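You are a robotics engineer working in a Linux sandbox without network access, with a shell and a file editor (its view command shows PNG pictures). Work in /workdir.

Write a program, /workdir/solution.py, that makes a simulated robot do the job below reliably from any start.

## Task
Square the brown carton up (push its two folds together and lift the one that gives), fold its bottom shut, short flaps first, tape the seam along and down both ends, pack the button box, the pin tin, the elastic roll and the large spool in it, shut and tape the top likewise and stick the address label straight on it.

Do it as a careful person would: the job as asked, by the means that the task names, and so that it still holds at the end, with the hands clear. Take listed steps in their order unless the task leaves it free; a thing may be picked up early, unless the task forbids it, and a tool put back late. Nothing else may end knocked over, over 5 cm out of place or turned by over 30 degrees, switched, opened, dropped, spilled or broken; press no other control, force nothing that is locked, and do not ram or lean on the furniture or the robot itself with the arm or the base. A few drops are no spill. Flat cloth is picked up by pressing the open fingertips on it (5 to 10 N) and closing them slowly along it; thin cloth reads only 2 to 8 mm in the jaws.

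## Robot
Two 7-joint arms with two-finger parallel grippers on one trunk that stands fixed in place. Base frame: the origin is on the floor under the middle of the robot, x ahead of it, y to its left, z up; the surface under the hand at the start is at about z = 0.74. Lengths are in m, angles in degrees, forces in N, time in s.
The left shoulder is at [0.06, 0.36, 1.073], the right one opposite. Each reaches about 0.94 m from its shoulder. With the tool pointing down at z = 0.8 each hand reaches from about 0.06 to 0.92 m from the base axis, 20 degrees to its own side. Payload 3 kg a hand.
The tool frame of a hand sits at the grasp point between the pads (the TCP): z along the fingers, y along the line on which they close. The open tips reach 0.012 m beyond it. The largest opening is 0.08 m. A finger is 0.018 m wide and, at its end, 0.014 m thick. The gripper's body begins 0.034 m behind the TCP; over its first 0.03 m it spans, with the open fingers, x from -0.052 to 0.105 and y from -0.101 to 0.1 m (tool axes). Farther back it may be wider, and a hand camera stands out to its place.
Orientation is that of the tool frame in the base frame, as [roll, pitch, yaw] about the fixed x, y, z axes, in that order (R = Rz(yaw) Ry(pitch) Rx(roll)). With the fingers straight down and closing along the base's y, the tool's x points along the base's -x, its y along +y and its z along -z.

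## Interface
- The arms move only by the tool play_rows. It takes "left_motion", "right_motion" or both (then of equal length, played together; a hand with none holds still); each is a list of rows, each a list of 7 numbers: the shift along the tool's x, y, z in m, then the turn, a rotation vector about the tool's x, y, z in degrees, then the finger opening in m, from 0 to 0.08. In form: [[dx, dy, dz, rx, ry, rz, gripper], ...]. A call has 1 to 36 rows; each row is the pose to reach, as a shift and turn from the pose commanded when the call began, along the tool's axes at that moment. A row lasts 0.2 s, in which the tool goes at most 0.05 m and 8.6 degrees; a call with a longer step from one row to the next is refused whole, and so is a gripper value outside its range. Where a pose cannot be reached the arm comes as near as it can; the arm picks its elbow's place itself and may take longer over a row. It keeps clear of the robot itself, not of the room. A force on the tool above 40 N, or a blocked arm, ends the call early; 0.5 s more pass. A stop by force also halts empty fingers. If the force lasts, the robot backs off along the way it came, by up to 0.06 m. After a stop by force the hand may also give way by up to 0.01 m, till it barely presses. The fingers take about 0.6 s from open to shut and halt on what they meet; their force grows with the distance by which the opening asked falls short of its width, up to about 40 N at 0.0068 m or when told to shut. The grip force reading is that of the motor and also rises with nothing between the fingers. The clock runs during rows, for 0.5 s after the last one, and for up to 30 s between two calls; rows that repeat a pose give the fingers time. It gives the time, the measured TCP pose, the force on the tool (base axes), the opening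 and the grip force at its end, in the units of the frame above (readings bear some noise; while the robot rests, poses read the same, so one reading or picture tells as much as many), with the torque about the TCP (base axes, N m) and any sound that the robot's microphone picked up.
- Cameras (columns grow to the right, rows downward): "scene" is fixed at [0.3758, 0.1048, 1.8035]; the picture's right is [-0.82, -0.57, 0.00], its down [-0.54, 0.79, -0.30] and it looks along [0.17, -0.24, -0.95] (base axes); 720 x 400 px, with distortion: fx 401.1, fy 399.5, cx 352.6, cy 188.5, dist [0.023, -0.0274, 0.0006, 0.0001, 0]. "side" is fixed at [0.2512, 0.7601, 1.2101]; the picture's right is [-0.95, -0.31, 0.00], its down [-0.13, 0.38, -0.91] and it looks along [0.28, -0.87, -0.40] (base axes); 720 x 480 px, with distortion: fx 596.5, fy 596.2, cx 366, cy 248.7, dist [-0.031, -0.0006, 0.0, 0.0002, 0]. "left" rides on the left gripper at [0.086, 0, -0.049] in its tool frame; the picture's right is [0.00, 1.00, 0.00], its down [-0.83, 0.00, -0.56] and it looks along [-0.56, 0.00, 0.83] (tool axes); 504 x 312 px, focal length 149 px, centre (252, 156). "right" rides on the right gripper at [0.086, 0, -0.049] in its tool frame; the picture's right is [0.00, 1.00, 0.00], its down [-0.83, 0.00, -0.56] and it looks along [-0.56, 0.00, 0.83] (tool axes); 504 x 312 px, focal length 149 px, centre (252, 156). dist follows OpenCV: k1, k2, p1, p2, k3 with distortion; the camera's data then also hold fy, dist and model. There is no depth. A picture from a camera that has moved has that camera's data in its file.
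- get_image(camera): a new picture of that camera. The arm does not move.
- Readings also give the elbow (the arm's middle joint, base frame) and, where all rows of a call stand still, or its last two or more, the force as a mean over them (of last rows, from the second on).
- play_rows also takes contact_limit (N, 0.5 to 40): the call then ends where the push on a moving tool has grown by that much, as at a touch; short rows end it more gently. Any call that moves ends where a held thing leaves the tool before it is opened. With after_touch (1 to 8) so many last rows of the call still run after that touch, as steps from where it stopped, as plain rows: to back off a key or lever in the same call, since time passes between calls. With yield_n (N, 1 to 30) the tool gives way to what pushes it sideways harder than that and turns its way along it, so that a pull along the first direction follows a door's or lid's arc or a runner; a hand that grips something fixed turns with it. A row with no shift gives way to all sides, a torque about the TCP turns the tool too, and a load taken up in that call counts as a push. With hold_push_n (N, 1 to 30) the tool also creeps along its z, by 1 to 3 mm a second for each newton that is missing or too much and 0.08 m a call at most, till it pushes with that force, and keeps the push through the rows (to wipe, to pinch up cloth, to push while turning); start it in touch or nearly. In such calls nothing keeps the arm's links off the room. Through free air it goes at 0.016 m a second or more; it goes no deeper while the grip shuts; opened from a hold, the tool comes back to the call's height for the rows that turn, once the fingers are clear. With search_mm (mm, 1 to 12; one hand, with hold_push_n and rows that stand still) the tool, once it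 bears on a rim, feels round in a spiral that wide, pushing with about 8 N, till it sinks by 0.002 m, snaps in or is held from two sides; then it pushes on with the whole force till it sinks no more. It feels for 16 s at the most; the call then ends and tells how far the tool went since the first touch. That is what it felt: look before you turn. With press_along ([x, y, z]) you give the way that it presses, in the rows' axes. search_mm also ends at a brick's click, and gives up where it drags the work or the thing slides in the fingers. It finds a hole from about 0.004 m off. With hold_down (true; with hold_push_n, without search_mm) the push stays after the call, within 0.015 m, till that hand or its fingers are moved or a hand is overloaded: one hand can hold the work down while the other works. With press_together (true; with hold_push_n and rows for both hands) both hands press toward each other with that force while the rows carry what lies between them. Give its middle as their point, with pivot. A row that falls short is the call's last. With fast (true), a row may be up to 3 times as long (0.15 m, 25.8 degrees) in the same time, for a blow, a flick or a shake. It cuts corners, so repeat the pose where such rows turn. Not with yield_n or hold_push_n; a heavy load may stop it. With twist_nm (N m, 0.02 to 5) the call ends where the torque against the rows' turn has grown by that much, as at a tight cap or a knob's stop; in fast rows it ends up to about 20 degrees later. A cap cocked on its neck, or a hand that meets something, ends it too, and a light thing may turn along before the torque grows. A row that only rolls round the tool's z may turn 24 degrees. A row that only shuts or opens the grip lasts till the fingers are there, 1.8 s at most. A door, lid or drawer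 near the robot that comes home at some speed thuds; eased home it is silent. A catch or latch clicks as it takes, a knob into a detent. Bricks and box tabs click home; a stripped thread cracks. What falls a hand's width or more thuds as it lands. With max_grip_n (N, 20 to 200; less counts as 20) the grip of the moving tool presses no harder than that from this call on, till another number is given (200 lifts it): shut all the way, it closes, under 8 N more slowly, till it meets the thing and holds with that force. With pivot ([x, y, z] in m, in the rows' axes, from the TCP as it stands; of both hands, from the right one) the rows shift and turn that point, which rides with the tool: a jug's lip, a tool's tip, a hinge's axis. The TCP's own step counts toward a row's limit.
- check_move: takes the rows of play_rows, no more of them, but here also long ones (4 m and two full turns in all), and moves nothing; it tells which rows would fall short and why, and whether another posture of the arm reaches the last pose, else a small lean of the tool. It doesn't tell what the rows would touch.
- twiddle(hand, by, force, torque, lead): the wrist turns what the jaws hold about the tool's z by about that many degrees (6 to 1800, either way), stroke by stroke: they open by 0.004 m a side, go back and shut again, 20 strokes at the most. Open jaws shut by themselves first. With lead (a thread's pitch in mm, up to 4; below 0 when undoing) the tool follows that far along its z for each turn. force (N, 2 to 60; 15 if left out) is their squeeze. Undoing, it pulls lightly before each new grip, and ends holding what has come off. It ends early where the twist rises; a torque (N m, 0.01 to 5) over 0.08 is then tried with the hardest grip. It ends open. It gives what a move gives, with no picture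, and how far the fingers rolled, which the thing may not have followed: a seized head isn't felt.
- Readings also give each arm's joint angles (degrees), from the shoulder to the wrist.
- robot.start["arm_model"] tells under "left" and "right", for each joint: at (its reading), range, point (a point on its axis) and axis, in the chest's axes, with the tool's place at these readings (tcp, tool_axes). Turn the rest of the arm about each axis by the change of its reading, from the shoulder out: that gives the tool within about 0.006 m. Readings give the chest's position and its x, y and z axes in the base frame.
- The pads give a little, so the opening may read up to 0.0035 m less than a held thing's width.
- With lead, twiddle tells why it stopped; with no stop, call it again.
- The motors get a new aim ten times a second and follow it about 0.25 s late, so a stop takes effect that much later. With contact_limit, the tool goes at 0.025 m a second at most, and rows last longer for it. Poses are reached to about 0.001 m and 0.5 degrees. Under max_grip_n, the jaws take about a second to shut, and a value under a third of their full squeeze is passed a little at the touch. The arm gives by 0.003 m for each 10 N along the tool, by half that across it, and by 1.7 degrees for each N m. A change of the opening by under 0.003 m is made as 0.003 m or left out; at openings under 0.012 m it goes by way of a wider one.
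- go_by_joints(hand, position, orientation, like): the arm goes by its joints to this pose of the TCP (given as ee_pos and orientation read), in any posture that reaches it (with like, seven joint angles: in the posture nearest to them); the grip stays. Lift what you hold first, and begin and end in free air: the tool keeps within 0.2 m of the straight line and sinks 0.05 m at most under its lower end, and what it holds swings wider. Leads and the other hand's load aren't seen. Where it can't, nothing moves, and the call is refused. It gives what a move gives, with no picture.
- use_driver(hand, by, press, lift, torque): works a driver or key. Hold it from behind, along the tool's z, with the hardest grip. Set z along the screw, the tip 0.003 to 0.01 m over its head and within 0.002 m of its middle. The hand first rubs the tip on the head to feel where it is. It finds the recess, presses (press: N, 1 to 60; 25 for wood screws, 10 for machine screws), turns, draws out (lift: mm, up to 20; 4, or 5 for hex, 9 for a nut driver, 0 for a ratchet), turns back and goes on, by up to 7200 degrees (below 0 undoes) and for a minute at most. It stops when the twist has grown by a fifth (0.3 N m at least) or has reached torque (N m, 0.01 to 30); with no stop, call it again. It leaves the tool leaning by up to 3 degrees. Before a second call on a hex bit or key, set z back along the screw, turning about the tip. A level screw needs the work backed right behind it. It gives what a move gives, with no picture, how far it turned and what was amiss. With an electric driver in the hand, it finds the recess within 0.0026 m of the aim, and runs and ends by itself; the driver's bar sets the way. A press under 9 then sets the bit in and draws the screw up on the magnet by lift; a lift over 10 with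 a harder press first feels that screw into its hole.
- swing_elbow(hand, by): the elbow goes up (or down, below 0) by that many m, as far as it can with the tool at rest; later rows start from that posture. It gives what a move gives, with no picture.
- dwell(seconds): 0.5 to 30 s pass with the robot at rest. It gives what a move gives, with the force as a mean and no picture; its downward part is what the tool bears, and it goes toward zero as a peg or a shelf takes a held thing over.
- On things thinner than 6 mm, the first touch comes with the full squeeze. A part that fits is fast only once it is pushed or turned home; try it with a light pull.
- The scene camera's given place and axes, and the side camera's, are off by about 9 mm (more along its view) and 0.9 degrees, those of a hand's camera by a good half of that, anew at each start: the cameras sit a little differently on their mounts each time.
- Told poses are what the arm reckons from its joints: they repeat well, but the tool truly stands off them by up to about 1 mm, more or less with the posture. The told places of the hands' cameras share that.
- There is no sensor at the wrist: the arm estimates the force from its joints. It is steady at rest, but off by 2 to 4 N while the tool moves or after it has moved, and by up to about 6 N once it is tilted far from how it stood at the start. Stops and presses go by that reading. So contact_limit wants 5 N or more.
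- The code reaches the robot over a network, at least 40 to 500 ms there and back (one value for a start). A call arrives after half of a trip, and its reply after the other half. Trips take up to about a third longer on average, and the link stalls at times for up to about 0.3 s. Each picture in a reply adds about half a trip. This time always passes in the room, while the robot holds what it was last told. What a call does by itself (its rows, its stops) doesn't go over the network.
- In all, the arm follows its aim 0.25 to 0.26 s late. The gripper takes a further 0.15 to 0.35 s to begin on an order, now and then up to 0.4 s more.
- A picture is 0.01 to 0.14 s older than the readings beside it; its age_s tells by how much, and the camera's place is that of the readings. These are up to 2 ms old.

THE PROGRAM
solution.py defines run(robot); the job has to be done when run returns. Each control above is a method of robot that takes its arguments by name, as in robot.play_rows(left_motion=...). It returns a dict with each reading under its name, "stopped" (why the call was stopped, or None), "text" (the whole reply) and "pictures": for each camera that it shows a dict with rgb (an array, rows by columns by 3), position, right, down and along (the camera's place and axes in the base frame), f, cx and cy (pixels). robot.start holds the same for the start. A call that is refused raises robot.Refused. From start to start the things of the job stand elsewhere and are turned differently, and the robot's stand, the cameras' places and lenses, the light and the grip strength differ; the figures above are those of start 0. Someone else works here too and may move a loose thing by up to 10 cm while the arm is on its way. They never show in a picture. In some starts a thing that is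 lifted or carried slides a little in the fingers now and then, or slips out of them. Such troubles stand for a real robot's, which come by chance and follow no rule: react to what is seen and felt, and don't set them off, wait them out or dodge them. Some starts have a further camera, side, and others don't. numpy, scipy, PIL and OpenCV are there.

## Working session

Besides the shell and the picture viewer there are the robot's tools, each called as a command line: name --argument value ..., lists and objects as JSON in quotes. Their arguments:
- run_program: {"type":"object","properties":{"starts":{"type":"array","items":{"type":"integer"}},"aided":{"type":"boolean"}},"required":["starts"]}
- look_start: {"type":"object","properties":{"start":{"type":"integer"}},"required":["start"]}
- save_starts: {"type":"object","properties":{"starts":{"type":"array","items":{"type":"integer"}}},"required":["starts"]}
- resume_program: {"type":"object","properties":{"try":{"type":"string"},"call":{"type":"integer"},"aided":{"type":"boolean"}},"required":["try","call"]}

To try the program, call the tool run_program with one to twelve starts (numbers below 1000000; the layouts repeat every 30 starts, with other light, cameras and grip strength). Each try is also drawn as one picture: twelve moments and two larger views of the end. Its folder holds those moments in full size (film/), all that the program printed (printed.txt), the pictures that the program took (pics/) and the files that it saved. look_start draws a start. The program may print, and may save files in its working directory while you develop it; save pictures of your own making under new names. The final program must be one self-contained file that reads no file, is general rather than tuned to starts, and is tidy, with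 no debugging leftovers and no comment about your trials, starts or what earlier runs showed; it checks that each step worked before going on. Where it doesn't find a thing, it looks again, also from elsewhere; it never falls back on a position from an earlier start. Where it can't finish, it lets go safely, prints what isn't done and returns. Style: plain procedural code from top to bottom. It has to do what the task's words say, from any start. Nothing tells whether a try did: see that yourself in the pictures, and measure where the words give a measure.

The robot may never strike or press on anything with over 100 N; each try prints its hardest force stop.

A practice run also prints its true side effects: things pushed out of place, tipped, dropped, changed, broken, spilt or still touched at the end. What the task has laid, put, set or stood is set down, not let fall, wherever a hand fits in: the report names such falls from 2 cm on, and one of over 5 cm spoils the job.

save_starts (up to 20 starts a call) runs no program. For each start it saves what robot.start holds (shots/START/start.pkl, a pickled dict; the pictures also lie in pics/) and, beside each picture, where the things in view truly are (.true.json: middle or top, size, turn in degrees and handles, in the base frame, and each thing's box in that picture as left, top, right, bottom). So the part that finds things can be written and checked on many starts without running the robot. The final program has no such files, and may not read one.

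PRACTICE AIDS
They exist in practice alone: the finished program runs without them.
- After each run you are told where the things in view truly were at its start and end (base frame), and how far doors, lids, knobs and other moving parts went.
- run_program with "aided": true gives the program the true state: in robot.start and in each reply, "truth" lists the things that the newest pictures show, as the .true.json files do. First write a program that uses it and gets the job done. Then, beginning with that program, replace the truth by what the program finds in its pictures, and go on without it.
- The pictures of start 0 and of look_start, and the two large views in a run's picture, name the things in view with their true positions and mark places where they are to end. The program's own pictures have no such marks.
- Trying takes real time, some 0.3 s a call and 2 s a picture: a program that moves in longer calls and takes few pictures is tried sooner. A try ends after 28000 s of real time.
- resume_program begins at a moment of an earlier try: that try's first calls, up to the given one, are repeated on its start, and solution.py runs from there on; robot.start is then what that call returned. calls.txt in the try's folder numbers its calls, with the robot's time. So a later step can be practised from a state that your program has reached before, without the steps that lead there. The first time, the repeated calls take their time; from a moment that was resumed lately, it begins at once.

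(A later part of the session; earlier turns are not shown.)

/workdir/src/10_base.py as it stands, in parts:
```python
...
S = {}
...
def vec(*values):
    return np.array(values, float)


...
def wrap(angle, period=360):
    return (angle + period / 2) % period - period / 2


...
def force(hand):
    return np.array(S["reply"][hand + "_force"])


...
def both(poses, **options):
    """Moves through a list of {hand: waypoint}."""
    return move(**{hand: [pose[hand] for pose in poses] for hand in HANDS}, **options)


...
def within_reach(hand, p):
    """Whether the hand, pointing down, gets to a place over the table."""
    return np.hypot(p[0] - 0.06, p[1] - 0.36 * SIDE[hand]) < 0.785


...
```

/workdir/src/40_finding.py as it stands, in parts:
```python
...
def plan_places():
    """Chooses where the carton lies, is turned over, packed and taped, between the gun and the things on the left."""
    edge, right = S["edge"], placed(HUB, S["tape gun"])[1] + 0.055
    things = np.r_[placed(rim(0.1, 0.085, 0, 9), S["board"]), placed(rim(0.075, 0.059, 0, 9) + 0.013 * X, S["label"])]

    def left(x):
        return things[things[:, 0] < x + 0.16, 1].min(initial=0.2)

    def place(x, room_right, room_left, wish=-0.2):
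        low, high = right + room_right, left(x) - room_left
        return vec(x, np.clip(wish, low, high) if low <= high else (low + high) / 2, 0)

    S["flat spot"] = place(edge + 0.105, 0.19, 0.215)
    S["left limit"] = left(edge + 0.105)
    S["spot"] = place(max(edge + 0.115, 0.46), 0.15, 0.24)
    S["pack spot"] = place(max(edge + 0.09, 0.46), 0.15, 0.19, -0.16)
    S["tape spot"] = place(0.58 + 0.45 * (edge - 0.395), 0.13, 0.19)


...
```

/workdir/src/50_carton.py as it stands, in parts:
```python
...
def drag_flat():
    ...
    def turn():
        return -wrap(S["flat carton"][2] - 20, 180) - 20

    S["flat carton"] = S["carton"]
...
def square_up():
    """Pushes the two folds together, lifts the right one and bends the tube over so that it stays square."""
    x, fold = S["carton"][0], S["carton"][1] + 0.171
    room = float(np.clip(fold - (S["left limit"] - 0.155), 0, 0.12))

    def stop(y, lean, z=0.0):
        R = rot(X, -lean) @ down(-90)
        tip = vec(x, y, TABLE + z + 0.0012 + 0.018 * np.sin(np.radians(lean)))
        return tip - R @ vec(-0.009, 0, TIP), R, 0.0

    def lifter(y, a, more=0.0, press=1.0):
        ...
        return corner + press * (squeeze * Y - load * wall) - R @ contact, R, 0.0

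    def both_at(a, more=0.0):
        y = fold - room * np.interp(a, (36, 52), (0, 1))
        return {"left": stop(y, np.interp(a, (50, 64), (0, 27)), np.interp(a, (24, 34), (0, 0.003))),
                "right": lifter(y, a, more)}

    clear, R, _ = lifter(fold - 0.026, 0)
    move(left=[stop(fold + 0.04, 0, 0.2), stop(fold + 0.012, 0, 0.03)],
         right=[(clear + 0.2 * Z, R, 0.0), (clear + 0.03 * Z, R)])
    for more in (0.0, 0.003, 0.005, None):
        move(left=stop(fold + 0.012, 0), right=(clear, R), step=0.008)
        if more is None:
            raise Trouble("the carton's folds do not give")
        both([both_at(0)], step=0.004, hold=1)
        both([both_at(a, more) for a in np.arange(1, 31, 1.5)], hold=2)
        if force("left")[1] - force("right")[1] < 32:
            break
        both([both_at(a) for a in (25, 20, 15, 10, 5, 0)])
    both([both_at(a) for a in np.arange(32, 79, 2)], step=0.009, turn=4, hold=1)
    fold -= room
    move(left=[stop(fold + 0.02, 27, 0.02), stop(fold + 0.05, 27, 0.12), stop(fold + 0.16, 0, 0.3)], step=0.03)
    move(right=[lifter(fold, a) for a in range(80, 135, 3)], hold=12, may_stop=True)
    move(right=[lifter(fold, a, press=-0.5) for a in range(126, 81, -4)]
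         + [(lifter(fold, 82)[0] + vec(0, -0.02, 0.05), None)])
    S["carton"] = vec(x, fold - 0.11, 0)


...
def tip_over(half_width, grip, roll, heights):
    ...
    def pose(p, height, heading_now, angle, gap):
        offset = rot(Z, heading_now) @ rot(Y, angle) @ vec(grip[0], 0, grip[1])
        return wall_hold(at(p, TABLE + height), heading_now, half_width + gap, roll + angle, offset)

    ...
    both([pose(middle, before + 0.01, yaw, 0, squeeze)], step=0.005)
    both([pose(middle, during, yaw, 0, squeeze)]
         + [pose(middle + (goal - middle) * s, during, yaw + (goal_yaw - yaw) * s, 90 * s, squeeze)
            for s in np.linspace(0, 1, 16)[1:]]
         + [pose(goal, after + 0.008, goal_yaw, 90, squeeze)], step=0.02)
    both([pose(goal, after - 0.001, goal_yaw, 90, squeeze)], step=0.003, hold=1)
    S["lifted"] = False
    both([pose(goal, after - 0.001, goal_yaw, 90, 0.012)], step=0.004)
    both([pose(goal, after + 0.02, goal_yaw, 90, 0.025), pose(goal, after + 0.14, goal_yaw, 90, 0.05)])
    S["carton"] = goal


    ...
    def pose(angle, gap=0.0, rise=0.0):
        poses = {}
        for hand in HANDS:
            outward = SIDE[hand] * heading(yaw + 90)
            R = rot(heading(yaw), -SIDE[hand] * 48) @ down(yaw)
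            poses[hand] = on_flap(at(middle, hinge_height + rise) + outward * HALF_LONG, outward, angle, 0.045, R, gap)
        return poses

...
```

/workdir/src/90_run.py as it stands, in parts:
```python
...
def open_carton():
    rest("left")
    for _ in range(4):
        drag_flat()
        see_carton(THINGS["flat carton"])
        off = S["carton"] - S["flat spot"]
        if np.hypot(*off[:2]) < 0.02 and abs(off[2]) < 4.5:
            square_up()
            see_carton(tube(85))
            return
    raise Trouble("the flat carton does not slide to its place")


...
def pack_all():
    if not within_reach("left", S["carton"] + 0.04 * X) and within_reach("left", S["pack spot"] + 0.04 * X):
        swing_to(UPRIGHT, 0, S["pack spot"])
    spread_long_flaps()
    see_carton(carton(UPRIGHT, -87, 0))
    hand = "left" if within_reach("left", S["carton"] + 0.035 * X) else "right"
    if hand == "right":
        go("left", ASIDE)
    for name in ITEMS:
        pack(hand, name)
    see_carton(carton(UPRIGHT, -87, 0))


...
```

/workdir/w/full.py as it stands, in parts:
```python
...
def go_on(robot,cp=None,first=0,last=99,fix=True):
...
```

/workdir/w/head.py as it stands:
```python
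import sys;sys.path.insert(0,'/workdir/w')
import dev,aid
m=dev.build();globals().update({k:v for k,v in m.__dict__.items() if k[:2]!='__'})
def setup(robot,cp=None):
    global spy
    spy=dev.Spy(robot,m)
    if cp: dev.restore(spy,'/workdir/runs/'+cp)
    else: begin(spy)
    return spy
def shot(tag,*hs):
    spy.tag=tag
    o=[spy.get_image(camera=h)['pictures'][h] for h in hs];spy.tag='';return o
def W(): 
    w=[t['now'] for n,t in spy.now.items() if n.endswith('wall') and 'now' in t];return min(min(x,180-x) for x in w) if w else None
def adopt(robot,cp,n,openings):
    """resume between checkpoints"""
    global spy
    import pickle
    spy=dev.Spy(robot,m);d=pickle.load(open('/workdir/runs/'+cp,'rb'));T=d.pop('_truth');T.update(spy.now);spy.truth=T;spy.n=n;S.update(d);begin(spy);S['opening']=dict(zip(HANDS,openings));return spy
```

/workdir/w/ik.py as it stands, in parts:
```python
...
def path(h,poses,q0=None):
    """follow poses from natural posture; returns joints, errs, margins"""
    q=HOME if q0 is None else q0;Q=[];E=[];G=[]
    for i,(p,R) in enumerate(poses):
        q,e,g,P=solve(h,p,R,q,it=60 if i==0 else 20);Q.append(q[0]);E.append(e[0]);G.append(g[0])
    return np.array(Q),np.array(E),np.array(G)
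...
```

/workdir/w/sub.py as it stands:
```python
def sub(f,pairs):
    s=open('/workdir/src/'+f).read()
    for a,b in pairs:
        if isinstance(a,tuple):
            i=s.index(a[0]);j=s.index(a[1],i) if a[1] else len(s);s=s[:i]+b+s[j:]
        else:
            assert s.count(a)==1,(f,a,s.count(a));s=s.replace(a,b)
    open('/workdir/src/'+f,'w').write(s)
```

```bash
cd /workdir/w && python3 - <<'E'
from sub import sub
sub('40_finding.py',[('0.46), 0.15, 0.24)','0.46), 0.215, 0.205)'),('0.13, 0.19)','0.13, 0.15)'),('place(edge + 0.105, 0.19, 0.215)','place(edge + 0.105, 0.2, 0.215)')])
sub('10_base.py',[('< 0.785','< 0.79')])
sub('90_run.py',[('''    if not within_reach("left", S["carton"] + 0.04 * X) and within_reach("left", S["pack spot"] + 0.04 * X):
''','''    farthest = PACKING["button box"][3]
    if not within_reach("left", S["carton"] + farthest) and within_reach("left", S["pack spot"] + farthest):
'''),('within_reach("left", S["carton"] + 0.035 * X)','within_reach("left", S["carton"] + farthest - 0.005 * X)')])
sub('50_carton.py',[
('''    both([pose(goal, after + 0.02, goal_yaw, 90, 0.025), pose(goal, after + 0.14, goal_yaw, 90, 0.05)])''','''    both([pose(goal, after + 0.02, goal_yaw, 90, 0.025), pose(goal, after + 0.14, goal_yaw, 90, 0.05)], may_stop=True)'''),
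('''    def stop(y, lean, z=0.0):''','''    def stop(y, lean=-12, z=0.0):'''),
('0.018 * np.sin(np.radians(lean)))','0.018 * np.sin(np.radians(max(lean, 0))))'),
('np.interp(a, (50, 64), (0, 27))','np.interp(a, (40, 50, 64), (-12, 0, 27))'),
('[stop(fold + 0.04, 0, 0.2), stop(fold + 0.012, 0, 0.03)]','[stop(fold + 0.012, z=0.2), stop(fold + 0.012, z=0.03)]'),
('stop(fold + 0.012, 0), right','stop(fold + 0.012), right'),
('x, fold = S["carton"][0], ','x, fold = S["carton"][0] - 0.008, '),
('S["carton"] = vec(x, fold - 0.11, 0)','S["carton"] = vec(S["carton"][0], fold - 0.11, 0)'),
])
E
export OMP_NUM_THREADS=1 OPENBLAS_NUM_THREADS=1; time (python3 dry.py $(seq 0 14) > d1.txt & python3 dry.py $(seq 15 29) > d2.txt; wait); cat d1.txt d2.txt | sed 's/, /,/g' | grep -B1 "^   " | grep -v "^--" | grep -v " rest "
```

```text
3 e0.39 f(0.50,-0.16) s(0.51,-0.15) p(0.48,-0.16) t(0.58,-0.20) left 
     1 square_up r tape gun (0,(0.49,-0.35,0.75),'q',(0.026,-0.095,-0.036)) 
     2 tip_over r tape gun (-2,(0.54,-0.28,0.88),'q',(-0.01,0.097,-0.091))
6 e0.29 f(0.40,-0.27) s(0.46,-0.25) p(0.46,-0.24) t(0.53,-0.20) left 
     2 tip_over r tape gun (-13,(0.5,-0.38,0.88),'q',(-0.031,0.086,-0.078)) 
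     5 tip_over l large spool (0,(0.48,-0.15,0.82),'q',(-0.043,-0.011,-0.127))
7 e0.49 f(0.60,-0.32) s(0.61,-0.30) p(0.58,-0.29) t(0.62,-0.25) right 
13 e0.34 f(0.45,-0.15) s(0.46,-0.13) p(0.46,-0.16) t(0.56,-0.20) left 
     2 tip_over r tape gun (-1,(0.5,-0.26,0.88),'q',(-0.008,0.099,-0.095))
20 e0.29 f(0.40,-0.24) s(0.46,-0.23) p(0.46,-0.22) t(0.53,-0.20) left 
     2 tip_over r tape gun (-7,(0.5,-0.36,0.88),'q',(-0.024,0.091,-0.088))
25 e0.49 f(0.60,-0.32) s(0.61,-0.30) p(0.58,-0.29) t(0.62,-0.25) right 
26 e0.39 f(0.50,-0.20) s(0.51,-0.20) p(0.48,-0.17) t(0.58,-0.20) left 
     2 tip_over r tape gun (-3,(0.54,-0.33,0.88),'q',(-0.023,0.092,-0.093))
28 e0.29 f(0.40,-0.18) s(0.46,-0.16) p(0.46,-0.16) t(0.53,-0.20) left 
     2 tip_over r tape gun (-12,(0.5,-0.29,0.88),'q',(-0.03,0.087,-0.081))
real	1m40.897s
user	3m19.494s
sys	0m0.088s
```

```bash
cd /workdir && cat > solution.py <<'E'
import sys;sys.path.insert(0,'/workdir/w')
import full
def run(robot): full.go_on(robot,last=2,fix=False)
E
```

```text
(no output)
```

run_program --starts '[6,28]' --aided true

```text
start 6: the program ran to its end; ended at 72 s after 41 calls; force stops 1, the hardest at 41 N; side effects: np carton back is still touched; picture: runs/082_start6/film.png
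truly, at the start (base frame, m): brown carton middle [0.464, -0.192, 0.742], turned -62.0 degrees; button box middle [0.4, 0.102, 0.76], turned -86.0 degrees; brown carton inside top [0.424, -0.213, 0.813], turned -62.0 degrees; pin tin middle [0.402, -0.002, 0.758], turned -94.0 degrees; elastic roll middle [0.488, 0.104, 0.76], turned -89.0 degrees; large spool middle [0.49, 0.0, 0.776], turned -89.0 degrees; address label middle [0.624, 0.046, 0.815], turned -95.0 degrees; brown carton back wall middle [0.529, -0.316, 0.751], turned to 178.0 degrees (shut 90.0, open 0.0); brown carton back top flap middle [0.605, -0.276, 0.751], turned to 0.0 degrees (shut 90.0, open 0.0); brown carton back bottom flap middle [0.452, -0.356, 0.751], turned to 0.0 degrees (shut 90.0, open 0.0); red tape gun middle [0.489, -0.536, 0.769], turned 13.0 degrees; grey cardigan middle [0.645, 0.259, 0.768], its own corners (two of the hem, then the upper outer ends) [[0.653, 0.333, 0.743], [0.715, 0.18, 0.743], [0.644, 0.205, 0.745], [0.588, 0.261, 0.742]], the middle of its top edge [0.703, 0.287, 0.742], 16% lying open; label feeder middle [0.65, 0.043, 0.777], turned -95.0 degrees; carton leaflet middle [0.862, -0.378, 0.873], turned -86.0 degrees; notions board middle [0.445, 0.051, 0.744], turned -89.0 degrees; brown carton front top flap middle [0.54, -0.152, 0.742], turned to 0.0 degrees (shut 90.0, open 0.0)
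truly, at the end (base frame, m): brown carton middle [0.409, -0.186, 0.742], turned -89.0 degrees; button box middle [0.4, 0.102, 0.76], turned -86.0 degrees; brown carton inside top [0.365, -0.187, 0.813], turned -89.0 degrees; pin tin middle [0.402, -0.002, 0.758], turned -94.0 degrees; elastic roll middle [0.488, 0.104, 0.76], turned -89.0 degrees; large spool middle [0.49, 0.0, 0.776], turned -89.0 degrees; address label middle [0.624, 0.046, 0.815], turned -95.0 degrees; brown carton left wall middle [0.409, -0.156, 0.748], turned to 2.0 degrees (shut 90.0, open 0.0); brown carton right wall middle [0.411, -0.356, 0.744], turned to 2.0 degrees (shut 90.0, open 0.0); brown carton right bottom flap middle [0.328, -0.357, 0.744], turned to -0.0 degrees (shut 90.0, open 0.0); brown carton left bottom flap middle [0.326, -0.157, 0.748], turned to 0.0 degrees (shut 90.0, open 0.0); brown carton back wall middle [0.41, -0.326, 0.751], turned to 178.0 degrees (shut 90.0, open 0.0); brown carton back bottom flap middle [0.324, -0.327, 0.75], turned to 0.0 degrees (shut 90.0, open 0.0); brown carton left top flap middle [0.491, -0.155, 0.748], turned to 0.0 degrees (shut 90.0, open 0.0); brown carton front bottom flap middle [0.323, -0.187, 0.742], turned to 0.1 degrees (shut 90.0, open 0.0); brown carton right top flap middle [0.493, -0.355, 0.744], turned to 0.1 degrees (shut 90.0, open 0.0)
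truly, parts that move: brown carton back wall turns from 90 (shut) to 0 (open) degrees: 178 at the start, 178 to 178 on the way, 178 at the end; brown carton back top flap turns from 90 (shut) to 0 (open) degrees: 0 at the start, 0 to 0 on the way, 0 at the end; brown carton back bottom flap turns from 90 (shut) to 0 (open) degrees: 0 at the start, 0 to 0 on the way, 0 at the end; brown carton front top flap turns from 90 (shut) to 0 (open) degrees: 0 at the start, 0 to 0.1 on the way, 0.1 at the end; brown carton front bottom flap turns from 90 (shut) to 0 (open) degrees: 0 at the start, 0 to 0.1 on the way, 0.1 at the end; brown carton left bottom flap turns from 90 (shut) to 0 (open) degrees: 0 at the start, 0 to 0 on the way, 0 at the end; brown carton left wall turns from 90 (shut) to 0 (open) degrees: 2 at the start, 2 to 2.1 on the way, 2 at the end; brown carton left top flap turns from 90 (shut) to 0 (open) degrees: 0 at the start, 0 to 0 on the way, 0 at the end
TROUBLE in squaring the carton up call 39 : stopped in row 6 (right hand): the force on the tool passed its limit at 41 N (the readings are from after the stop); the commanded pose is now the measured one ['open_carton:1342', 'square_up:884', 'both:202']
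cps {1: 15} t=72

start 28: the program ran to its end; ended at 68 s after 38 calls; force stops 1, the hardest at 41 N; side effects: none; picture: runs/082_start28/film.png
truly, at the start (base frame, m): brown carton middle [0.474, -0.131, 0.742], turned -70.0 degrees; button box middle [0.396, 0.202, 0.76], turned -87.0 degrees; brown carton inside top [0.432, -0.146, 0.813], turned -70.0 degrees; pin tin middle [0.396, 0.098, 0.758], turned -95.0 degrees; elastic roll middle [0.484, 0.202, 0.76], turned -90.0 degrees; large spool middle [0.484, 0.098, 0.776], turned -90.0 degrees; address label middle [0.609, 0.158, 0.815], turned -123.0 degrees; label feeder middle [0.63, 0.144, 0.777], turned -123.0 degrees; brown carton back top flap middle [0.603, -0.233, 0.751], turned to 0.0 degrees (shut 90.0, open 0.0); grey cardigan middle [0.645, 0.359, 0.768], its own corners (two of the hem, then the upper outer ends) [[0.653, 0.433, 0.743], [0.715, 0.28, 0.743], [0.644, 0.305, 0.745], [0.588, 0.361, 0.742]], the middle of its top edge [0.702, 0.387, 0.742], 16% lying open; brown carton back wall middle [0.522, -0.262, 0.751], turned to 178.0 degrees (shut 90.0, open 0.0); brown carton front top flap middle [0.555, -0.101, 0.742], turned to 0.0 degrees (shut 90.0, open 0.0); notions board middle [0.44, 0.15, 0.744], turned -90.0 degrees; brown carton left top flap middle [0.541, -0.074, 0.748], turned to 0.0 degrees (shut 90.0, open 0.0); carton leaflet middle [0.904, -0.214, 0.873], turned -91.0 degrees; brown carton left wall middle [0.464, -0.103, 0.748], turned to 2.0 degrees (shut 90.0, open 0.0)
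truly, at the end (base frame, m): brown carton middle [0.395, -0.095, 0.742], turned -87.0 degrees; button box middle [0.396, 0.202, 0.76], turned -87.0 degrees; brown carton inside top [0.351, -0.098, 0.813], turned -87.0 degrees; pin tin middle [0.396, 0.098, 0.758], turned -95.0 degrees; elastic roll middle [0.484, 0.202, 0.76], turned -90.0 degrees; large spool middle [0.484, 0.098, 0.776], turned -90.0 degrees; address label middle [0.609, 0.158, 0.815], turned -123.0 degrees; brown carton left wall middle [0.394, -0.065, 0.748], turned to 2.0 degrees (shut 90.0, open 0.0); brown carton right wall middle [0.405, -0.265, 0.744], turned to 2.0 degrees (shut 90.0, open 0.0); brown carton right bottom flap middle [0.323, -0.27, 0.744], turned to 0.0 degrees (shut 90.0, open 0.0); brown carton back wall middle [0.403, -0.235, 0.751], turned to 178.0 degrees (shut 90.0, open 0.0); brown carton left top flap middle [0.476, -0.061, 0.748], turned to 0.0 degrees (shut 90.0, open 0.0); brown carton left bottom flap middle [0.311, -0.07, 0.748], turned to 0.0 degrees (shut 90.0, open 0.0); brown carton back bottom flap middle [0.317, -0.24, 0.751], turned to 0.0 degrees (shut 90.0, open 0.0); brown carton right top flap middle [0.487, -0.26, 0.744], turned to -0.0 degrees (shut 90.0, open 0.0); brown carton front top flap middle [0.482, -0.091, 0.742], turned to 0.0 degrees (shut 90.0, open 0.0)
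truly, parts that move: brown carton back top flap turns from 90 (shut) to 0 (open) degrees: 0 at the start, 0 to 0 on the way, 0 at the end; brown carton back wall turns from 90 (shut) to 0 (open) degrees: 178 at the start, 178 to 178 on the way, 178 at the end; brown carton front top flap turns from 90 (shut) to 0 (open) degrees: 0 at the start, 0 to 0 on the way, 0 at the end; brown carton left top flap turns from 90 (shut) to 0 (open) degrees: 0 at the start, 0 to 0 on the way, 0 at the end; brown carton left wall turns from 90 (shut) to 0 (open) degrees: 2 at the start, 2 to 2 on the way, 2 at the end; brown carton back bottom flap turns from 90 (shut) to 0 (open) degrees: 0 at the start, 0 to 0 on the way, 0 at the end; brown carton front bottom flap turns from 90 (shut) to 0 (open) degrees: 0 at the start, 0 to 0.1 on the way, 0.1 at the end; brown carton left bottom flap turns from 90 (shut) to 0 (open) degrees: 0 at the start, 0 to 0 on the way, 0 at the end
TROUBLE in squaring the carton up call 36 : stopped in row 9 (right hand): the force on the tool passed its limit at 41 N (the readings are from after the stop); the commanded pose is now the measured one ['open_carton:1342', 'square_up:884', 'both:202']
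cps {1: 15} t=67
```

```bash
cd /workdir; for k in 6 28; do grep -a "square_up\|FIT flat\|SURVEY" runs/082_start$k/log.txt | sed 's/array//g; s/  */ /g' | cut -c1-250 | tail -11; done; grep -a "square_up" runs/081_start1/log.txt | cut -c1-250 | head -5
```

```text
 FIT flat carton still_there [ 0.496 -0.254 26.903] s=0.51 err=-0.9,0.3,-1.1° C[0.464,-0.192,0.742] -62/0 Wb=178 Wl=2
 FIT flat carton still_there [ 0.496 -0.252 27.451] s=0.45 err=-0.4,1.6,-0.5° C[0.464,-0.192,0.742] -62/0 Wb=178 Wl=2
 FIT flat carton spot_carton [ 0.397 -0.27 4.029] s=0.58 err=0.0,-2.5,0.0° C[0.392,-0.198,0.742] -86/0 Wb=178 Wl=2
#32 t=56 square_up:877 L[ 0.388 -0.08 0.785] F[ 0 -1 -2] w0.0 j[ 41 33 14 118 -22 42 -19] e1.29 R[ 0.39 -0.463 0.784] F[ 0 -2 0] w0.0 j[ 9 13 -29 164 -31 3 -78] e1.37 C[0.392,-0.198,0.742] -86/0 Wb=178 Wl=2
#33 t=57 square_up:880 L[ 0.388 -0.08 0.755] F[ 1 -1 0] w0.0 j[ 42 37 12 116 -24 40 -18] e1.28 R[ 0.39 -0.463 0.754] F[-1 0 -1] w0.0 j[ 8 21 -27 161 -30 -4 -76] e1.34 C[0.392,-0.198,0.742] -86/0 Wb=178 Wl=2
#34 t=60 square_up:883 L[ 0.389 -0.086 0.754] F[-1 14 3] w0.0 j[ 42 38 13 115 -24 41 -17] e1.27 R[ 0.389 -0.442 0.754] F[ -2 -17 -1] w0.0 j[ 13 21 -28 162 -29 -3 -74] e1.34 C[0.395,-0.193,0.742] -87/0 Wb=178 Wl=2
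#35 t=64 square_up:884 L[ 0.39 -0.083 0.754] F[ 1 23 3] w0.0 j[ 42 38 12 115 -24 41 -17] e1.27 R[ 0.39 -0.431 0.817] F[ -2 -23 3] w0.0 j[ 19 3 -34 166 -34 11 -71] e1.39 C[0.402,-0.188,0.76] -88/11 Wb=178 Wl=2
#36 t=66 square_up:887 L[ 0.389 -0.087 0.754] F[ 0 17 8] w0.0 j[ 42 38 13 115 -24 41 -17] e1.27 R[ 0.389 -0.442 0.754] F[ 0 -14 -1] w0.0 j[ 13 21 -28 162 -30 -3 -73] e1.34 C[0.406,-0.193,0.742] -89/0 Wb=178 Wl=2
#37 t=68 square_up:880 L[ 0.389 -0.08 0.755] F[ 1 -1 -2] w0.0 j[ 42 37 13 116 -24 40 -18] e1.28 R[ 0.39 -0.463 0.754] F[-1 0 -2] w0.0 j[ 8 21 -27 161 -31 -3 -76] e1.34 C[0.406,-0.196,0.742] -89/0 Wb=178 Wl=2
#38 t=70 square_up:883 L[ 0.389 -0.087 0.754] F[-1 12 4] w0.0 j[ 42 38 13 115 -24 41 -17] e1.27 R[ 0.39 -0.442 0.754] F[ -1 -15 0] w0.0 j[ 13 21 -28 162 -30 -3 -73] e1.34 C[0.407,-0.194,0.742] -89/0 Wb=178 Wl=2
#39 t=72 square_up:884 L[ 0.391 -0.079 0.754] F[0 1 1] w0.0 j[ 42 38 12 115 -24 42 -17] e1.27 R[ 0.388 -0.433 0.765] F[ 1 -1 -1] w3.4 j[ 17 18 -30 164 -26 -1 -75] e1.35 !! stopped in row 6 (right hand): the force on the tool passed its limit at 41 N 
 FIT flat carton find [ 0.497 -0.196 19.964] s=0.49 err=-1.1,0.9,-0.0° C[0.474,-0.131,0.742] -70/0 Wb=178 Wl=2
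 SURVEY edge 0.290 flat carton -1.1,-1.2,-0.3° | tape gun -0.7,1.7,2.4° | label -1.2,1.1,0.3° | board -1.2,-0.2,0.1° | button box -1.6,0.4,0.1° | pin tin -1.7,-0.1,0.1° | elastic roll -1.6,0.6,-0.0° | large spool -1.3,0.4,0.1° {'flat spot': ([ 0.395 
 FIT flat carton still_there [ 0.496 -0.195 19.948] s=0.53 err=-2.1,1.9,-0.1° C[0.474,-0.131,0.742] -70/0 Wb=178 Wl=2
 FIT flat carton still_there [ 0.496 -0.194 19.845] s=0.48 err=-2.4,3.1,-0.2° C[0.474,-0.131,0.742] -70/0 Wb=178 Wl=2
 FIT flat carton spot_carton [ 0.398 -0.178 4.005] s=0.55 err=-3.0,-2.1,0.0° C[0.396,-0.106,0.742] -86/0 Wb=178 Wl=2 Wr=2
#33 t=60 square_up:877 L[0.39 0.01 0.786] F[-2 1 -1] w0.0 j[ 37 25 10 133 -23 34 -23] e1.33 R[ 0.39 -0.371 0.784] F[-1 1 1] w0.0 j[ 14 11 -20 164 -41 7 -55] e1.37 C[0.396,-0.106,0.742] -86/0 Wb=178 Wl=2 Wr=2
#34 t=62 square_up:880 L[0.39 0.011 0.755] F[0 0 0] w0.0 j[ 38 29 8 132 -25 30 -21] e1.31 R[ 0.39 -0.372 0.754] F[-1 0 2] w0.0 j[ 18 20 -24 161 -45 0 -50] e1.35 C[0.396,-0.106,0.742] -86/0 Wb=178 Wl=2 Wr=2
#35 t=64 square_up:883 L[0.391 0.005 0.755] F[ 0 16 5] w0.0 j[ 39 30 8 130 -25 32 -21] e1.31 R[ 0.39 -0.351 0.754] F[ -2 -17 3] w0.0 j[ 20 19 -23 161 -44 2 -48] e1.35 C[0.395,-0.102,0.742] -87/0 Wb=178 Wl=2 Wr=2
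#36 t=67 square_up:884 L[0.392 0.012 0.755] F[-1 0 0] w0.0 j[ 38 30 8 131 -25 32 -20] e1.31 R[ 0.388 -0.341 0.774] F[0 1 2] w9.9 j[ 18 13 -18 163 -41 7 -49] e1.36 !! stopped in row 9 (right hand): the force on the tool passed its limit at 41 N (the r
#30 t=50 square_up:852 L[ 0.585 -0.082 0.783] F[1 1 1] w0.0 j[ 30 47 11 93 -13 41 -42] e1.23 R[ 0.585 -0.466 0.785] F[0 0 0] w0.0 j[-18 28 5 129 -27 24 -78] e1.31  Wl=2 Wb=178 Wr=2
#31 t=51 square_up:855 L[ 0.585 -0.082 0.753] F[ 1 0 -1] w0.0 j[ 31 51 11 91 -14 39 -42] e1.21 R[ 0.585 -0.467 0.755] F[0 0 0] w0.0 j[-16 33 4 127 -29 21 -76] e1.29  Wl=2 Wb=178 Wr=2
#32 t=54 square_up:858 L[ 0.586 -0.089 0.754] F[-1 12 4] w0.0 j[ 31 52 10 90 -14 40 -42] e1.20 R[ 0.585 -0.446 0.755] F[ 1 -13 -1] w0.0 j[-14 32 3 128 -29 21 -73] e1.30  Wr=2 Wb=178 Wl=2
#33 t=59 square_up:859 L[ 0.585 -0.09 0.754] F[0 7 1] w0.0 j[ 31 52 11 90 -14 40 -42] e1.20 R[ 0.585 -0.432 0.816] F[ 1 -7 0] w0.0 j[-16 23 8 131 -25 27 -76] e1.33  Wl=28 Wb=152 Wr=28
#34 t=66 square_up:863 L[ 0.585 -0.201 0.757] F[ 0 6 -2] w0.0 j[ 24 63 27 82 -5 22 -52] e1.15 R[ 0.586 -0.455 0.89 ] F[-1 -7 19] w0.0 j[ 4 18 -4 127 -58 54 -45] e1.35  Wl=78 Wb=102 Wr=78
```

```bash
cd /workdir/w && python3 - <<'E'
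from sub import sub
sub('50_carton.py',[
('''    def stop(y, lean=-12, z=0.0):''','''    def stop(y, lean=0, z=0.0):'''),
('0.018 * np.sin(np.radians(max(lean, 0))))','0.018 * np.sin(np.radians(lean)))'),
('np.interp(a, (40, 50, 64), (-12, 0, 27))','np.interp(a, (50, 64), (0, 27))'),
('x, fold = S["carton"][0] - 0.008, ','x, fold = S["carton"][0], '),
('S["carton"] = vec(S["carton"][0], fold - 0.11, 0)','S["carton"] = vec(x, fold - 0.11, 0)'),
('''        return -wrap(S["flat carton"][2] - 20, 180) - 20
''','''        """The hand turns a little further than the carton, which lags behind."""
        wanted = -wrap(S["flat carton"][2] - 20, 180) - 20
        return wanted + np.clip(0.2 * wanted, -3.5, 3.5)
'''),
('''        both([both_at(a, more) for a in np.arange(1, 31, 1.5)], hold=2)
        if force("left")[1] - force("right")[1] < 32:
            break
        both([both_at(a) for a in (25, 20, 15, 10, 5, 0)])
''','''        jammed = both([both_at(a, more) for a in np.arange(1, 31, 1.5)], hold=2, may_stop=True)
        if not jammed and force("left")[1] - force("right")[1] < 32:
            break
        if not jammed:
            both([both_at(a) for a in (25, 20, 15, 10, 5, 0)])
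'''),
])
sub('40_finding.py',[('''    S["left limit"] =''','''    if abs(S["large spool"][0] - S["flat spot"][0]) < 0.055:
        S["flat spot"][1] = min(S["flat spot"][1], S["large spool"][1] - 0.328)
    S["left limit"] =''')])
sub('90_run.py',[('abs(off[2]) < 4.5','abs(off[2]) < 3.5')])
E
sed -n 1,70p ../src/50_carton.py | grep -n "jammed\|wanted" | head -3
```

```text
11:        wanted = -wrap(S["flat carton"][2] - 20, 180) - 20
12:        return wanted + np.clip(0.2 * wanted, -3.5, 3.5)
61:        jammed = both([both_at(a, more) for a in np.arange(1, 31, 1.5)], hold=2, may_stop=True)
```

run_program --starts '[6,28]' --aided true

```text
start 6: the program ran to its end; ended at 94 s after 49 calls; force stops 0; side effects: none; picture: runs/083_start6/film.png
truly, at the start (base frame, m): brown carton middle [0.464, -0.192, 0.742], turned -62.0 degrees; button box middle [0.4, 0.102, 0.76], turned -86.0 degrees; brown carton inside top [0.424, -0.213, 0.813], turned -62.0 degrees; pin tin middle [0.402, -0.002, 0.758], turned -94.0 degrees; elastic roll middle [0.488, 0.104, 0.76], turned -89.0 degrees; large spool middle [0.49, 0.0, 0.776], turned -89.0 degrees; address label middle [0.624, 0.046, 0.815], turned -95.0 degrees; brown carton back wall middle [0.529, -0.316, 0.751], turned to 178.0 degrees (shut 90.0, open 0.0); brown carton back top flap middle [0.605, -0.276, 0.751], turned to 0.0 degrees (shut 90.0, open 0.0); brown carton back bottom flap middle [0.452, -0.356, 0.751], turned to 0.0 degrees (shut 90.0, open 0.0); red tape gun middle [0.489, -0.536, 0.769], turned 13.0 degrees; grey cardigan middle [0.645, 0.259, 0.768], its own corners (two of the hem, then the upper outer ends) [[0.653, 0.333, 0.743], [0.715, 0.18, 0.743],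 [0.644, 0.205, 0.745], [0.588, 0.261, 0.742]], the middle of its top edge [0.703, 0.287, 0.742], 16% lying open; label feeder middle [0.65, 0.043, 0.777], turned -95.0 degrees; carton leaflet middle [0.862, -0.378, 0.873], turned -86.0 degrees; notions board middle [0.445, 0.051, 0.744], turned -89.0 degrees; brown carton front top flap middle [0.54, -0.152, 0.742], turned to 0.0 degrees (shut 90.0, open 0.0)
truly, at the end (base frame, m): brown carton middle [0.395, -0.262, 0.742], turned -90.0 degrees; button box middle [0.4, 0.102, 0.76], turned -86.0 degrees; brown carton inside top [0.35, -0.263, 0.813], turned -90.0 degrees; pin tin middle [0.402, -0.002, 0.758], turned -94.0 degrees; elastic roll middle [0.488, 0.104, 0.76], turned -89.0 degrees; large spool middle [0.49, 0.0, 0.776], turned -89.0 degrees; address label middle [0.624, 0.046, 0.815], turned -95.0 degrees; brown carton back bottom flap middle [0.309, -0.386, 0.812], turned to 0.0 degrees (shut 90.0, open 0.0); brown carton back wall middle [0.395, -0.386, 0.812], turned to 151.9 degrees (shut 90.0, open 0.0); brown carton right bottom flap middle [0.313, -0.426, 0.775], turned to -0.0 degrees (shut 90.0, open 0.0); brown carton left bottom flap middle [0.312, -0.224, 0.778], turned to 0.0 degrees (shut 90.0, open 0.0); brown carton left wall middle [0.394, -0.223, 0.778], turned to 28.1 degrees (shut 90.0, open 0.0); brown carton back top flap middle [0.482, -0.385, 0.812], turned to 0.0 degrees (shut 90.0, open 0.0); red tape gun middle [0.489, -0.536, 0.769], turned 13.0 degrees; brown carton left top flap middle [0.477, -0.223, 0.778], turned to 0.0 degrees (shut 90.0, open 0.0); notions board middle [0.445, 0.051, 0.744], turned -89.0 degrees
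truly, parts that move: brown carton back wall turns from 90 (shut) to 0 (open) degrees: 178 at the start, 101.6 to 178 on the way, 151.9 at the end; brown carton back top flap turns from 90 (shut) to 0 (open) degrees: 0 at the start, 0 to 0 on the way, 0 at the end; brown carton back bottom flap turns from 90 (shut) to 0 (open) degrees: 0 at the start, 0 to 0 on the way, 0 at the end; brown carton front top flap turns from 90 (shut) to 0 (open) degrees: 0 at the start, 0 to 0.1 on the way, 0.1 at the end; brown carton front bottom flap turns from 90 (shut) to 0 (open) degrees: 0 at the start, 0 to 0.1 on the way, 0.1 at the end; brown carton left bottom flap turns from 90 (shut) to 0 (open) degrees: 0 at the start, 0 to 0 on the way, 0 at the end; brown carton left wall turns from 90 (shut) to 0 (open) degrees: 2 at the start, 2 to 78.4 on the way, 28.1 at the end; brown carton left top flap turns from 90 (shut) to 0 (open) degrees: 0 at the start, 0 to 0 on the way, 0 at the end
TROUBLE in squaring the carton up call 47 : the carton does not look as it should ['open_carton:1348', 'see_carton:757']
cps {1: 15} t=93

start 28: the program ran to its end; ended at 133 s after 58 calls; force stops 0; side effects: none; picture: runs/083_start28/film.png
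truly, at the start (base frame, m): brown carton middle [0.474, -0.131, 0.742], turned -70.0 degrees; button box middle [0.396, 0.202, 0.76], turned -87.0 degrees; brown carton inside top [0.432, -0.146, 0.813], turned -70.0 degrees; pin tin middle [0.396, 0.098, 0.758], turned -95.0 degrees; elastic roll middle [0.484, 0.202, 0.76], turned -90.0 degrees; large spool middle [0.484, 0.098, 0.776], turned -90.0 degrees; address label middle [0.609, 0.158, 0.815], turned -123.0 degrees; label feeder middle [0.63, 0.144, 0.777], turned -123.0 degrees; brown carton back top flap middle [0.603, -0.233, 0.751], turned to 0.0 degrees (shut 90.0, open 0.0); grey cardigan middle [0.645, 0.359, 0.768], its own corners (two of the hem, then the upper outer ends) [[0.653, 0.433, 0.743], [0.715, 0.28, 0.743], [0.644, 0.305, 0.745], [0.588, 0.361, 0.742]], the middle of its top edge [0.702, 0.387, 0.742], 16% lying open; brown carton back wall middle [0.522, -0.262, 0.751], turned to 178.0 degrees (shut 90.0, open 0.0); brown carton front top flap middle [0.555, -0.101, 0.742], turned to 0.0 degrees (shut 90.0, open 0.0); notions board middle [0.44, 0.15, 0.744], turned -90.0 degrees; brown carton left top flap middle [0.541, -0.074, 0.748], turned to 0.0 degrees (shut 90.0, open 0.0); carton leaflet middle [0.904, -0.214, 0.873], turned -91.0 degrees; brown carton left wall middle [0.464, -0.103, 0.748], turned to 2.0 degrees (shut 90.0, open 0.0)
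truly, at the end (base frame, m): brown carton middle [0.387, -0.157, 0.861], turned -89.0 degrees; button box middle [0.396, 0.202, 0.76], turned -87.0 degrees; brown carton inside top [0.459, -0.157, 0.906], turned -89.0 degrees; pin tin middle [0.396, 0.098, 0.758], turned -95.0 degrees; elastic roll middle [0.484, 0.202, 0.76], turned -90.0 degrees; large spool middle [0.484, 0.098, 0.776], turned -90.0 degrees; address label middle [0.609, 0.158, 0.815], turned -123.0 degrees; brown carton left bottom flap middle [0.458, -0.056, 0.944], turned to 0.0 degrees (shut 90.0, open 0.0); brown carton right bottom flap middle [0.46, -0.26, 0.944], turned to -0.0 degrees (shut 90.0, open 0.0); brown carton left wall middle [0.458, -0.056, 0.861], turned to 88.8 degrees (shut 90.0, open 0.0); brown carton right wall middle [0.46, -0.26, 0.861], turned to 88.8 degrees (shut 90.0, open 0.0); red tape gun middle [0.498, -0.437, 0.769], turned -6.0 degrees; notions board middle [0.44, 0.15, 0.744], turned -90.0 degrees; brown carton front bottom flap middle [0.388, -0.157, 0.948], turned to 0.1 degrees (shut 90.0, open 0.0); label feeder middle [0.63, 0.144, 0.777], turned -123.0 degrees; brown carton back bottom flap middle [0.531, -0.159, 0.948], turned to 0.0 degrees (shut 90.0, open 0.0)
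truly, parts that move: brown carton back top flap turns from 90 (shut) to 0 (open) degrees: 0 at the start, -0.3 to 0.2 on the way, -0.3 at the end; brown carton back wall turns from 90 (shut) to 0 (open) degrees: 178 at the start, 45 to 178 on the way, 91.2 at the end; brown carton front top flap turns from 90 (shut) to 0 (open) degrees: 0 at the start, 0 to 0.2 on the way, 0.2 at the end; brown carton left top flap turns from 90 (shut) to 0 (open) degrees: 0 at the start, 0 to 0 on the way, 0 at the end; brown carton left wall turns from 90 (shut) to 0 (open) degrees: 2 at the start, 2 to 135 on the way, 88.8 at the end; brown carton back bottom flap turns from 90 (shut) to 0 (open) degrees: 0 at the start, 0 to 0 on the way, 0 at the end; brown carton front bottom flap turns from 90 (shut) to 0 (open) degrees: 0 at the start, 0 to 0.1 on the way, 0.1 at the end; brown carton left bottom flap turns from 90 (shut) to 0 (open) degrees: 0 at the start, 0 to 0 on the way, 0 at the end
cps {1: 15, 2: 45, 3: 58} t=132
```

```bash
cd /workdir; for k in 6 28; do grep -a "square_up\|FIT carton" runs/083_start$k/log.txt | sed 's/array//g; s/  */ /g' | cut -c1-330 | tail -n +4 | head -7; echo; done; grep -a "square_up" runs/081_start1/log.txt | sed 's/  */ /g' | cut -c1-250 | tail -3
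```

```text
#35 t=62 square_up:888 L[ 0.395 -0.084 0.752] F[ 0 10 0] w0.0 j[ 41 36 11 122 -16 24 -26] e1.28 R[ 0.394 -0.425 0.818] F[ -1 -10 2] w0.0 j[ 20 3 -33 165 -30 12 -74] e1.39 C[0.396,-0.194,0.742] -90/0 Wb=152 Wl=28 Wr=28
#36 t=69 square_up:893 L[ 0.395 -0.188 0.757] F[ 0 6 -2] w0.0 j[ 30 48 25 117 -11 -1 -35] e1.23 R[ 0.395 -0.44 0.89 ] F[ -3 -12 24] w0.0 j[ 24 -8 -21 161 -66 54 -33] e1.40 C[0.396,-0.301,0.747] -90/3 Wb=102 Wl=78 Wr=78
#37 t=72 square_up:895 L[ 0.395 -0.036 1.052] F[ 0 -1 -1] w0.0 j[ -4 -6 53 126 6 58 -45] e1.39 C[0.395,-0.262,0.742] -90/0 Wb=152 Wl=28 Wr=28
#38 t=79 square_up:896 R[ 0.394 -0.317 0.851] F[-1 -4 0] w0.0 j[ 34 5 -10 154 -50 56 -25] e1.38 C[0.395,-0.262,0.742] -90/0 Wb=152 Wl=28 Wr=28
#39 t=83 square_up:897 R[ 0.394 -0.451 0.934] F[ 0 -4 -2] w0.0 j[ 26 -18 -25 162 -64 61 -40] e1.40 C[0.395,-0.262,0.742] -90/0 Wb=152 Wl=28 Wr=28
 FIT carton spot_carton [ 0.367 -0.288 12.381] s=0.15 err=-28.4,37.4,12.4° C[0.395,-0.262,0.742] -90/0 Wb=152 Wl=28 Wr=28
 FIT carton find [ 0.355 -0.346 -1.641] s=0.16 err=-40.1,-20.8,-1.6° C[0.395,-0.262,0.742] -90/0 Wb=152 Wl=28 Wr=28

#36 t=70 square_up:888 L[0.393 0.007 0.753] F[-2 9 0] w0.0 j[ 39 29 6 137 -11 16 -35] e1.31 R[ 0.394 -0.335 0.817] F[-2 -7 2] w0.0 j[ 16 2 -14 165 -31 15 -58] e1.39 C[0.397,-0.103,0.742] -90/0 Wb=152 Wl=28 Wr=28
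#37 t=77 square_up:893 L[ 0.392 -0.088 0.757] F[ 0 9 -3] w0.0 j[ 16 42 31 133 -6 -8 -47] e1.26 R[ 0.395 -0.341 0.89 ] F[ -3 -10 29] w0.0 j[ 23 -4 -2 156 -50 59 -30] e1.39 C[0.397,-0.201,0.746] -90/3 Wb=102 Wl=78 Wr=78
#38 t=80 square_up:895 L[0.394 0.065 1.053] F[ 0 0 -1] w0.0 j[-84 26 129 138 -23 61 -31] e1.38 C[0.397,-0.201,0.742] -90/0 Wb=105 Wl=75 Wr=75
#39 t=87 square_up:896 R[ 0.395 -0.217 0.85 ] F[2 3 5] w0.0 j[ 31 11 6 144 -40 63 -22] e1.37 C[0.397,-0.205,0.742] -90/0 Wb=45 Wl=135 Wr=135
#40 t=91 square_up:897 R[ 0.394 -0.352 0.934] F[0 1 2] w0.0 j[ 26 -12 -5 157 -48 65 -36] e1.40 C[0.397,-0.205,0.742] -90/0 Wb=97 Wl=83 Wr=83
 FIT carton spot_carton [ 0.395 -0.212 0.41 ] s=0.49 err=-1.7,2.1,0.4° C[0.397,-0.205,0.742] -90/0 Wl=83 Wr=83
 FIT carton spot_carton [ 0.459 -0.157 90.617] s=0.54 err=-0.2,-0.9,-0.4° C[0.387,-0.157,0.861] -89/90 Wl=89 Wr=89

#35 t=70 square_up:865 L[ 0.584 -0.049 1.053] F[ 0 -2 0] w0.0 j[ 17 23 25 92 -10 67 -46] e1.33 Wr=75 Wb=105 Wl=75
#36 t=76 square_up:866 R[ 0.585 -0.33 0.85 ] F[1 1 4] w0.0 j[ 13 25 2 122 -53 60 -37] e1.32 Wr=135 Wb=45 Wl=135
#37 t=80 square_up:867 R[ 0.584 -0.464 0.933] F[ 1 0 -3] w0.0 j[ 4 12 -4 128 -57 56 -50] e1.36 Wr=83 Wb=97 Wl=83
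```

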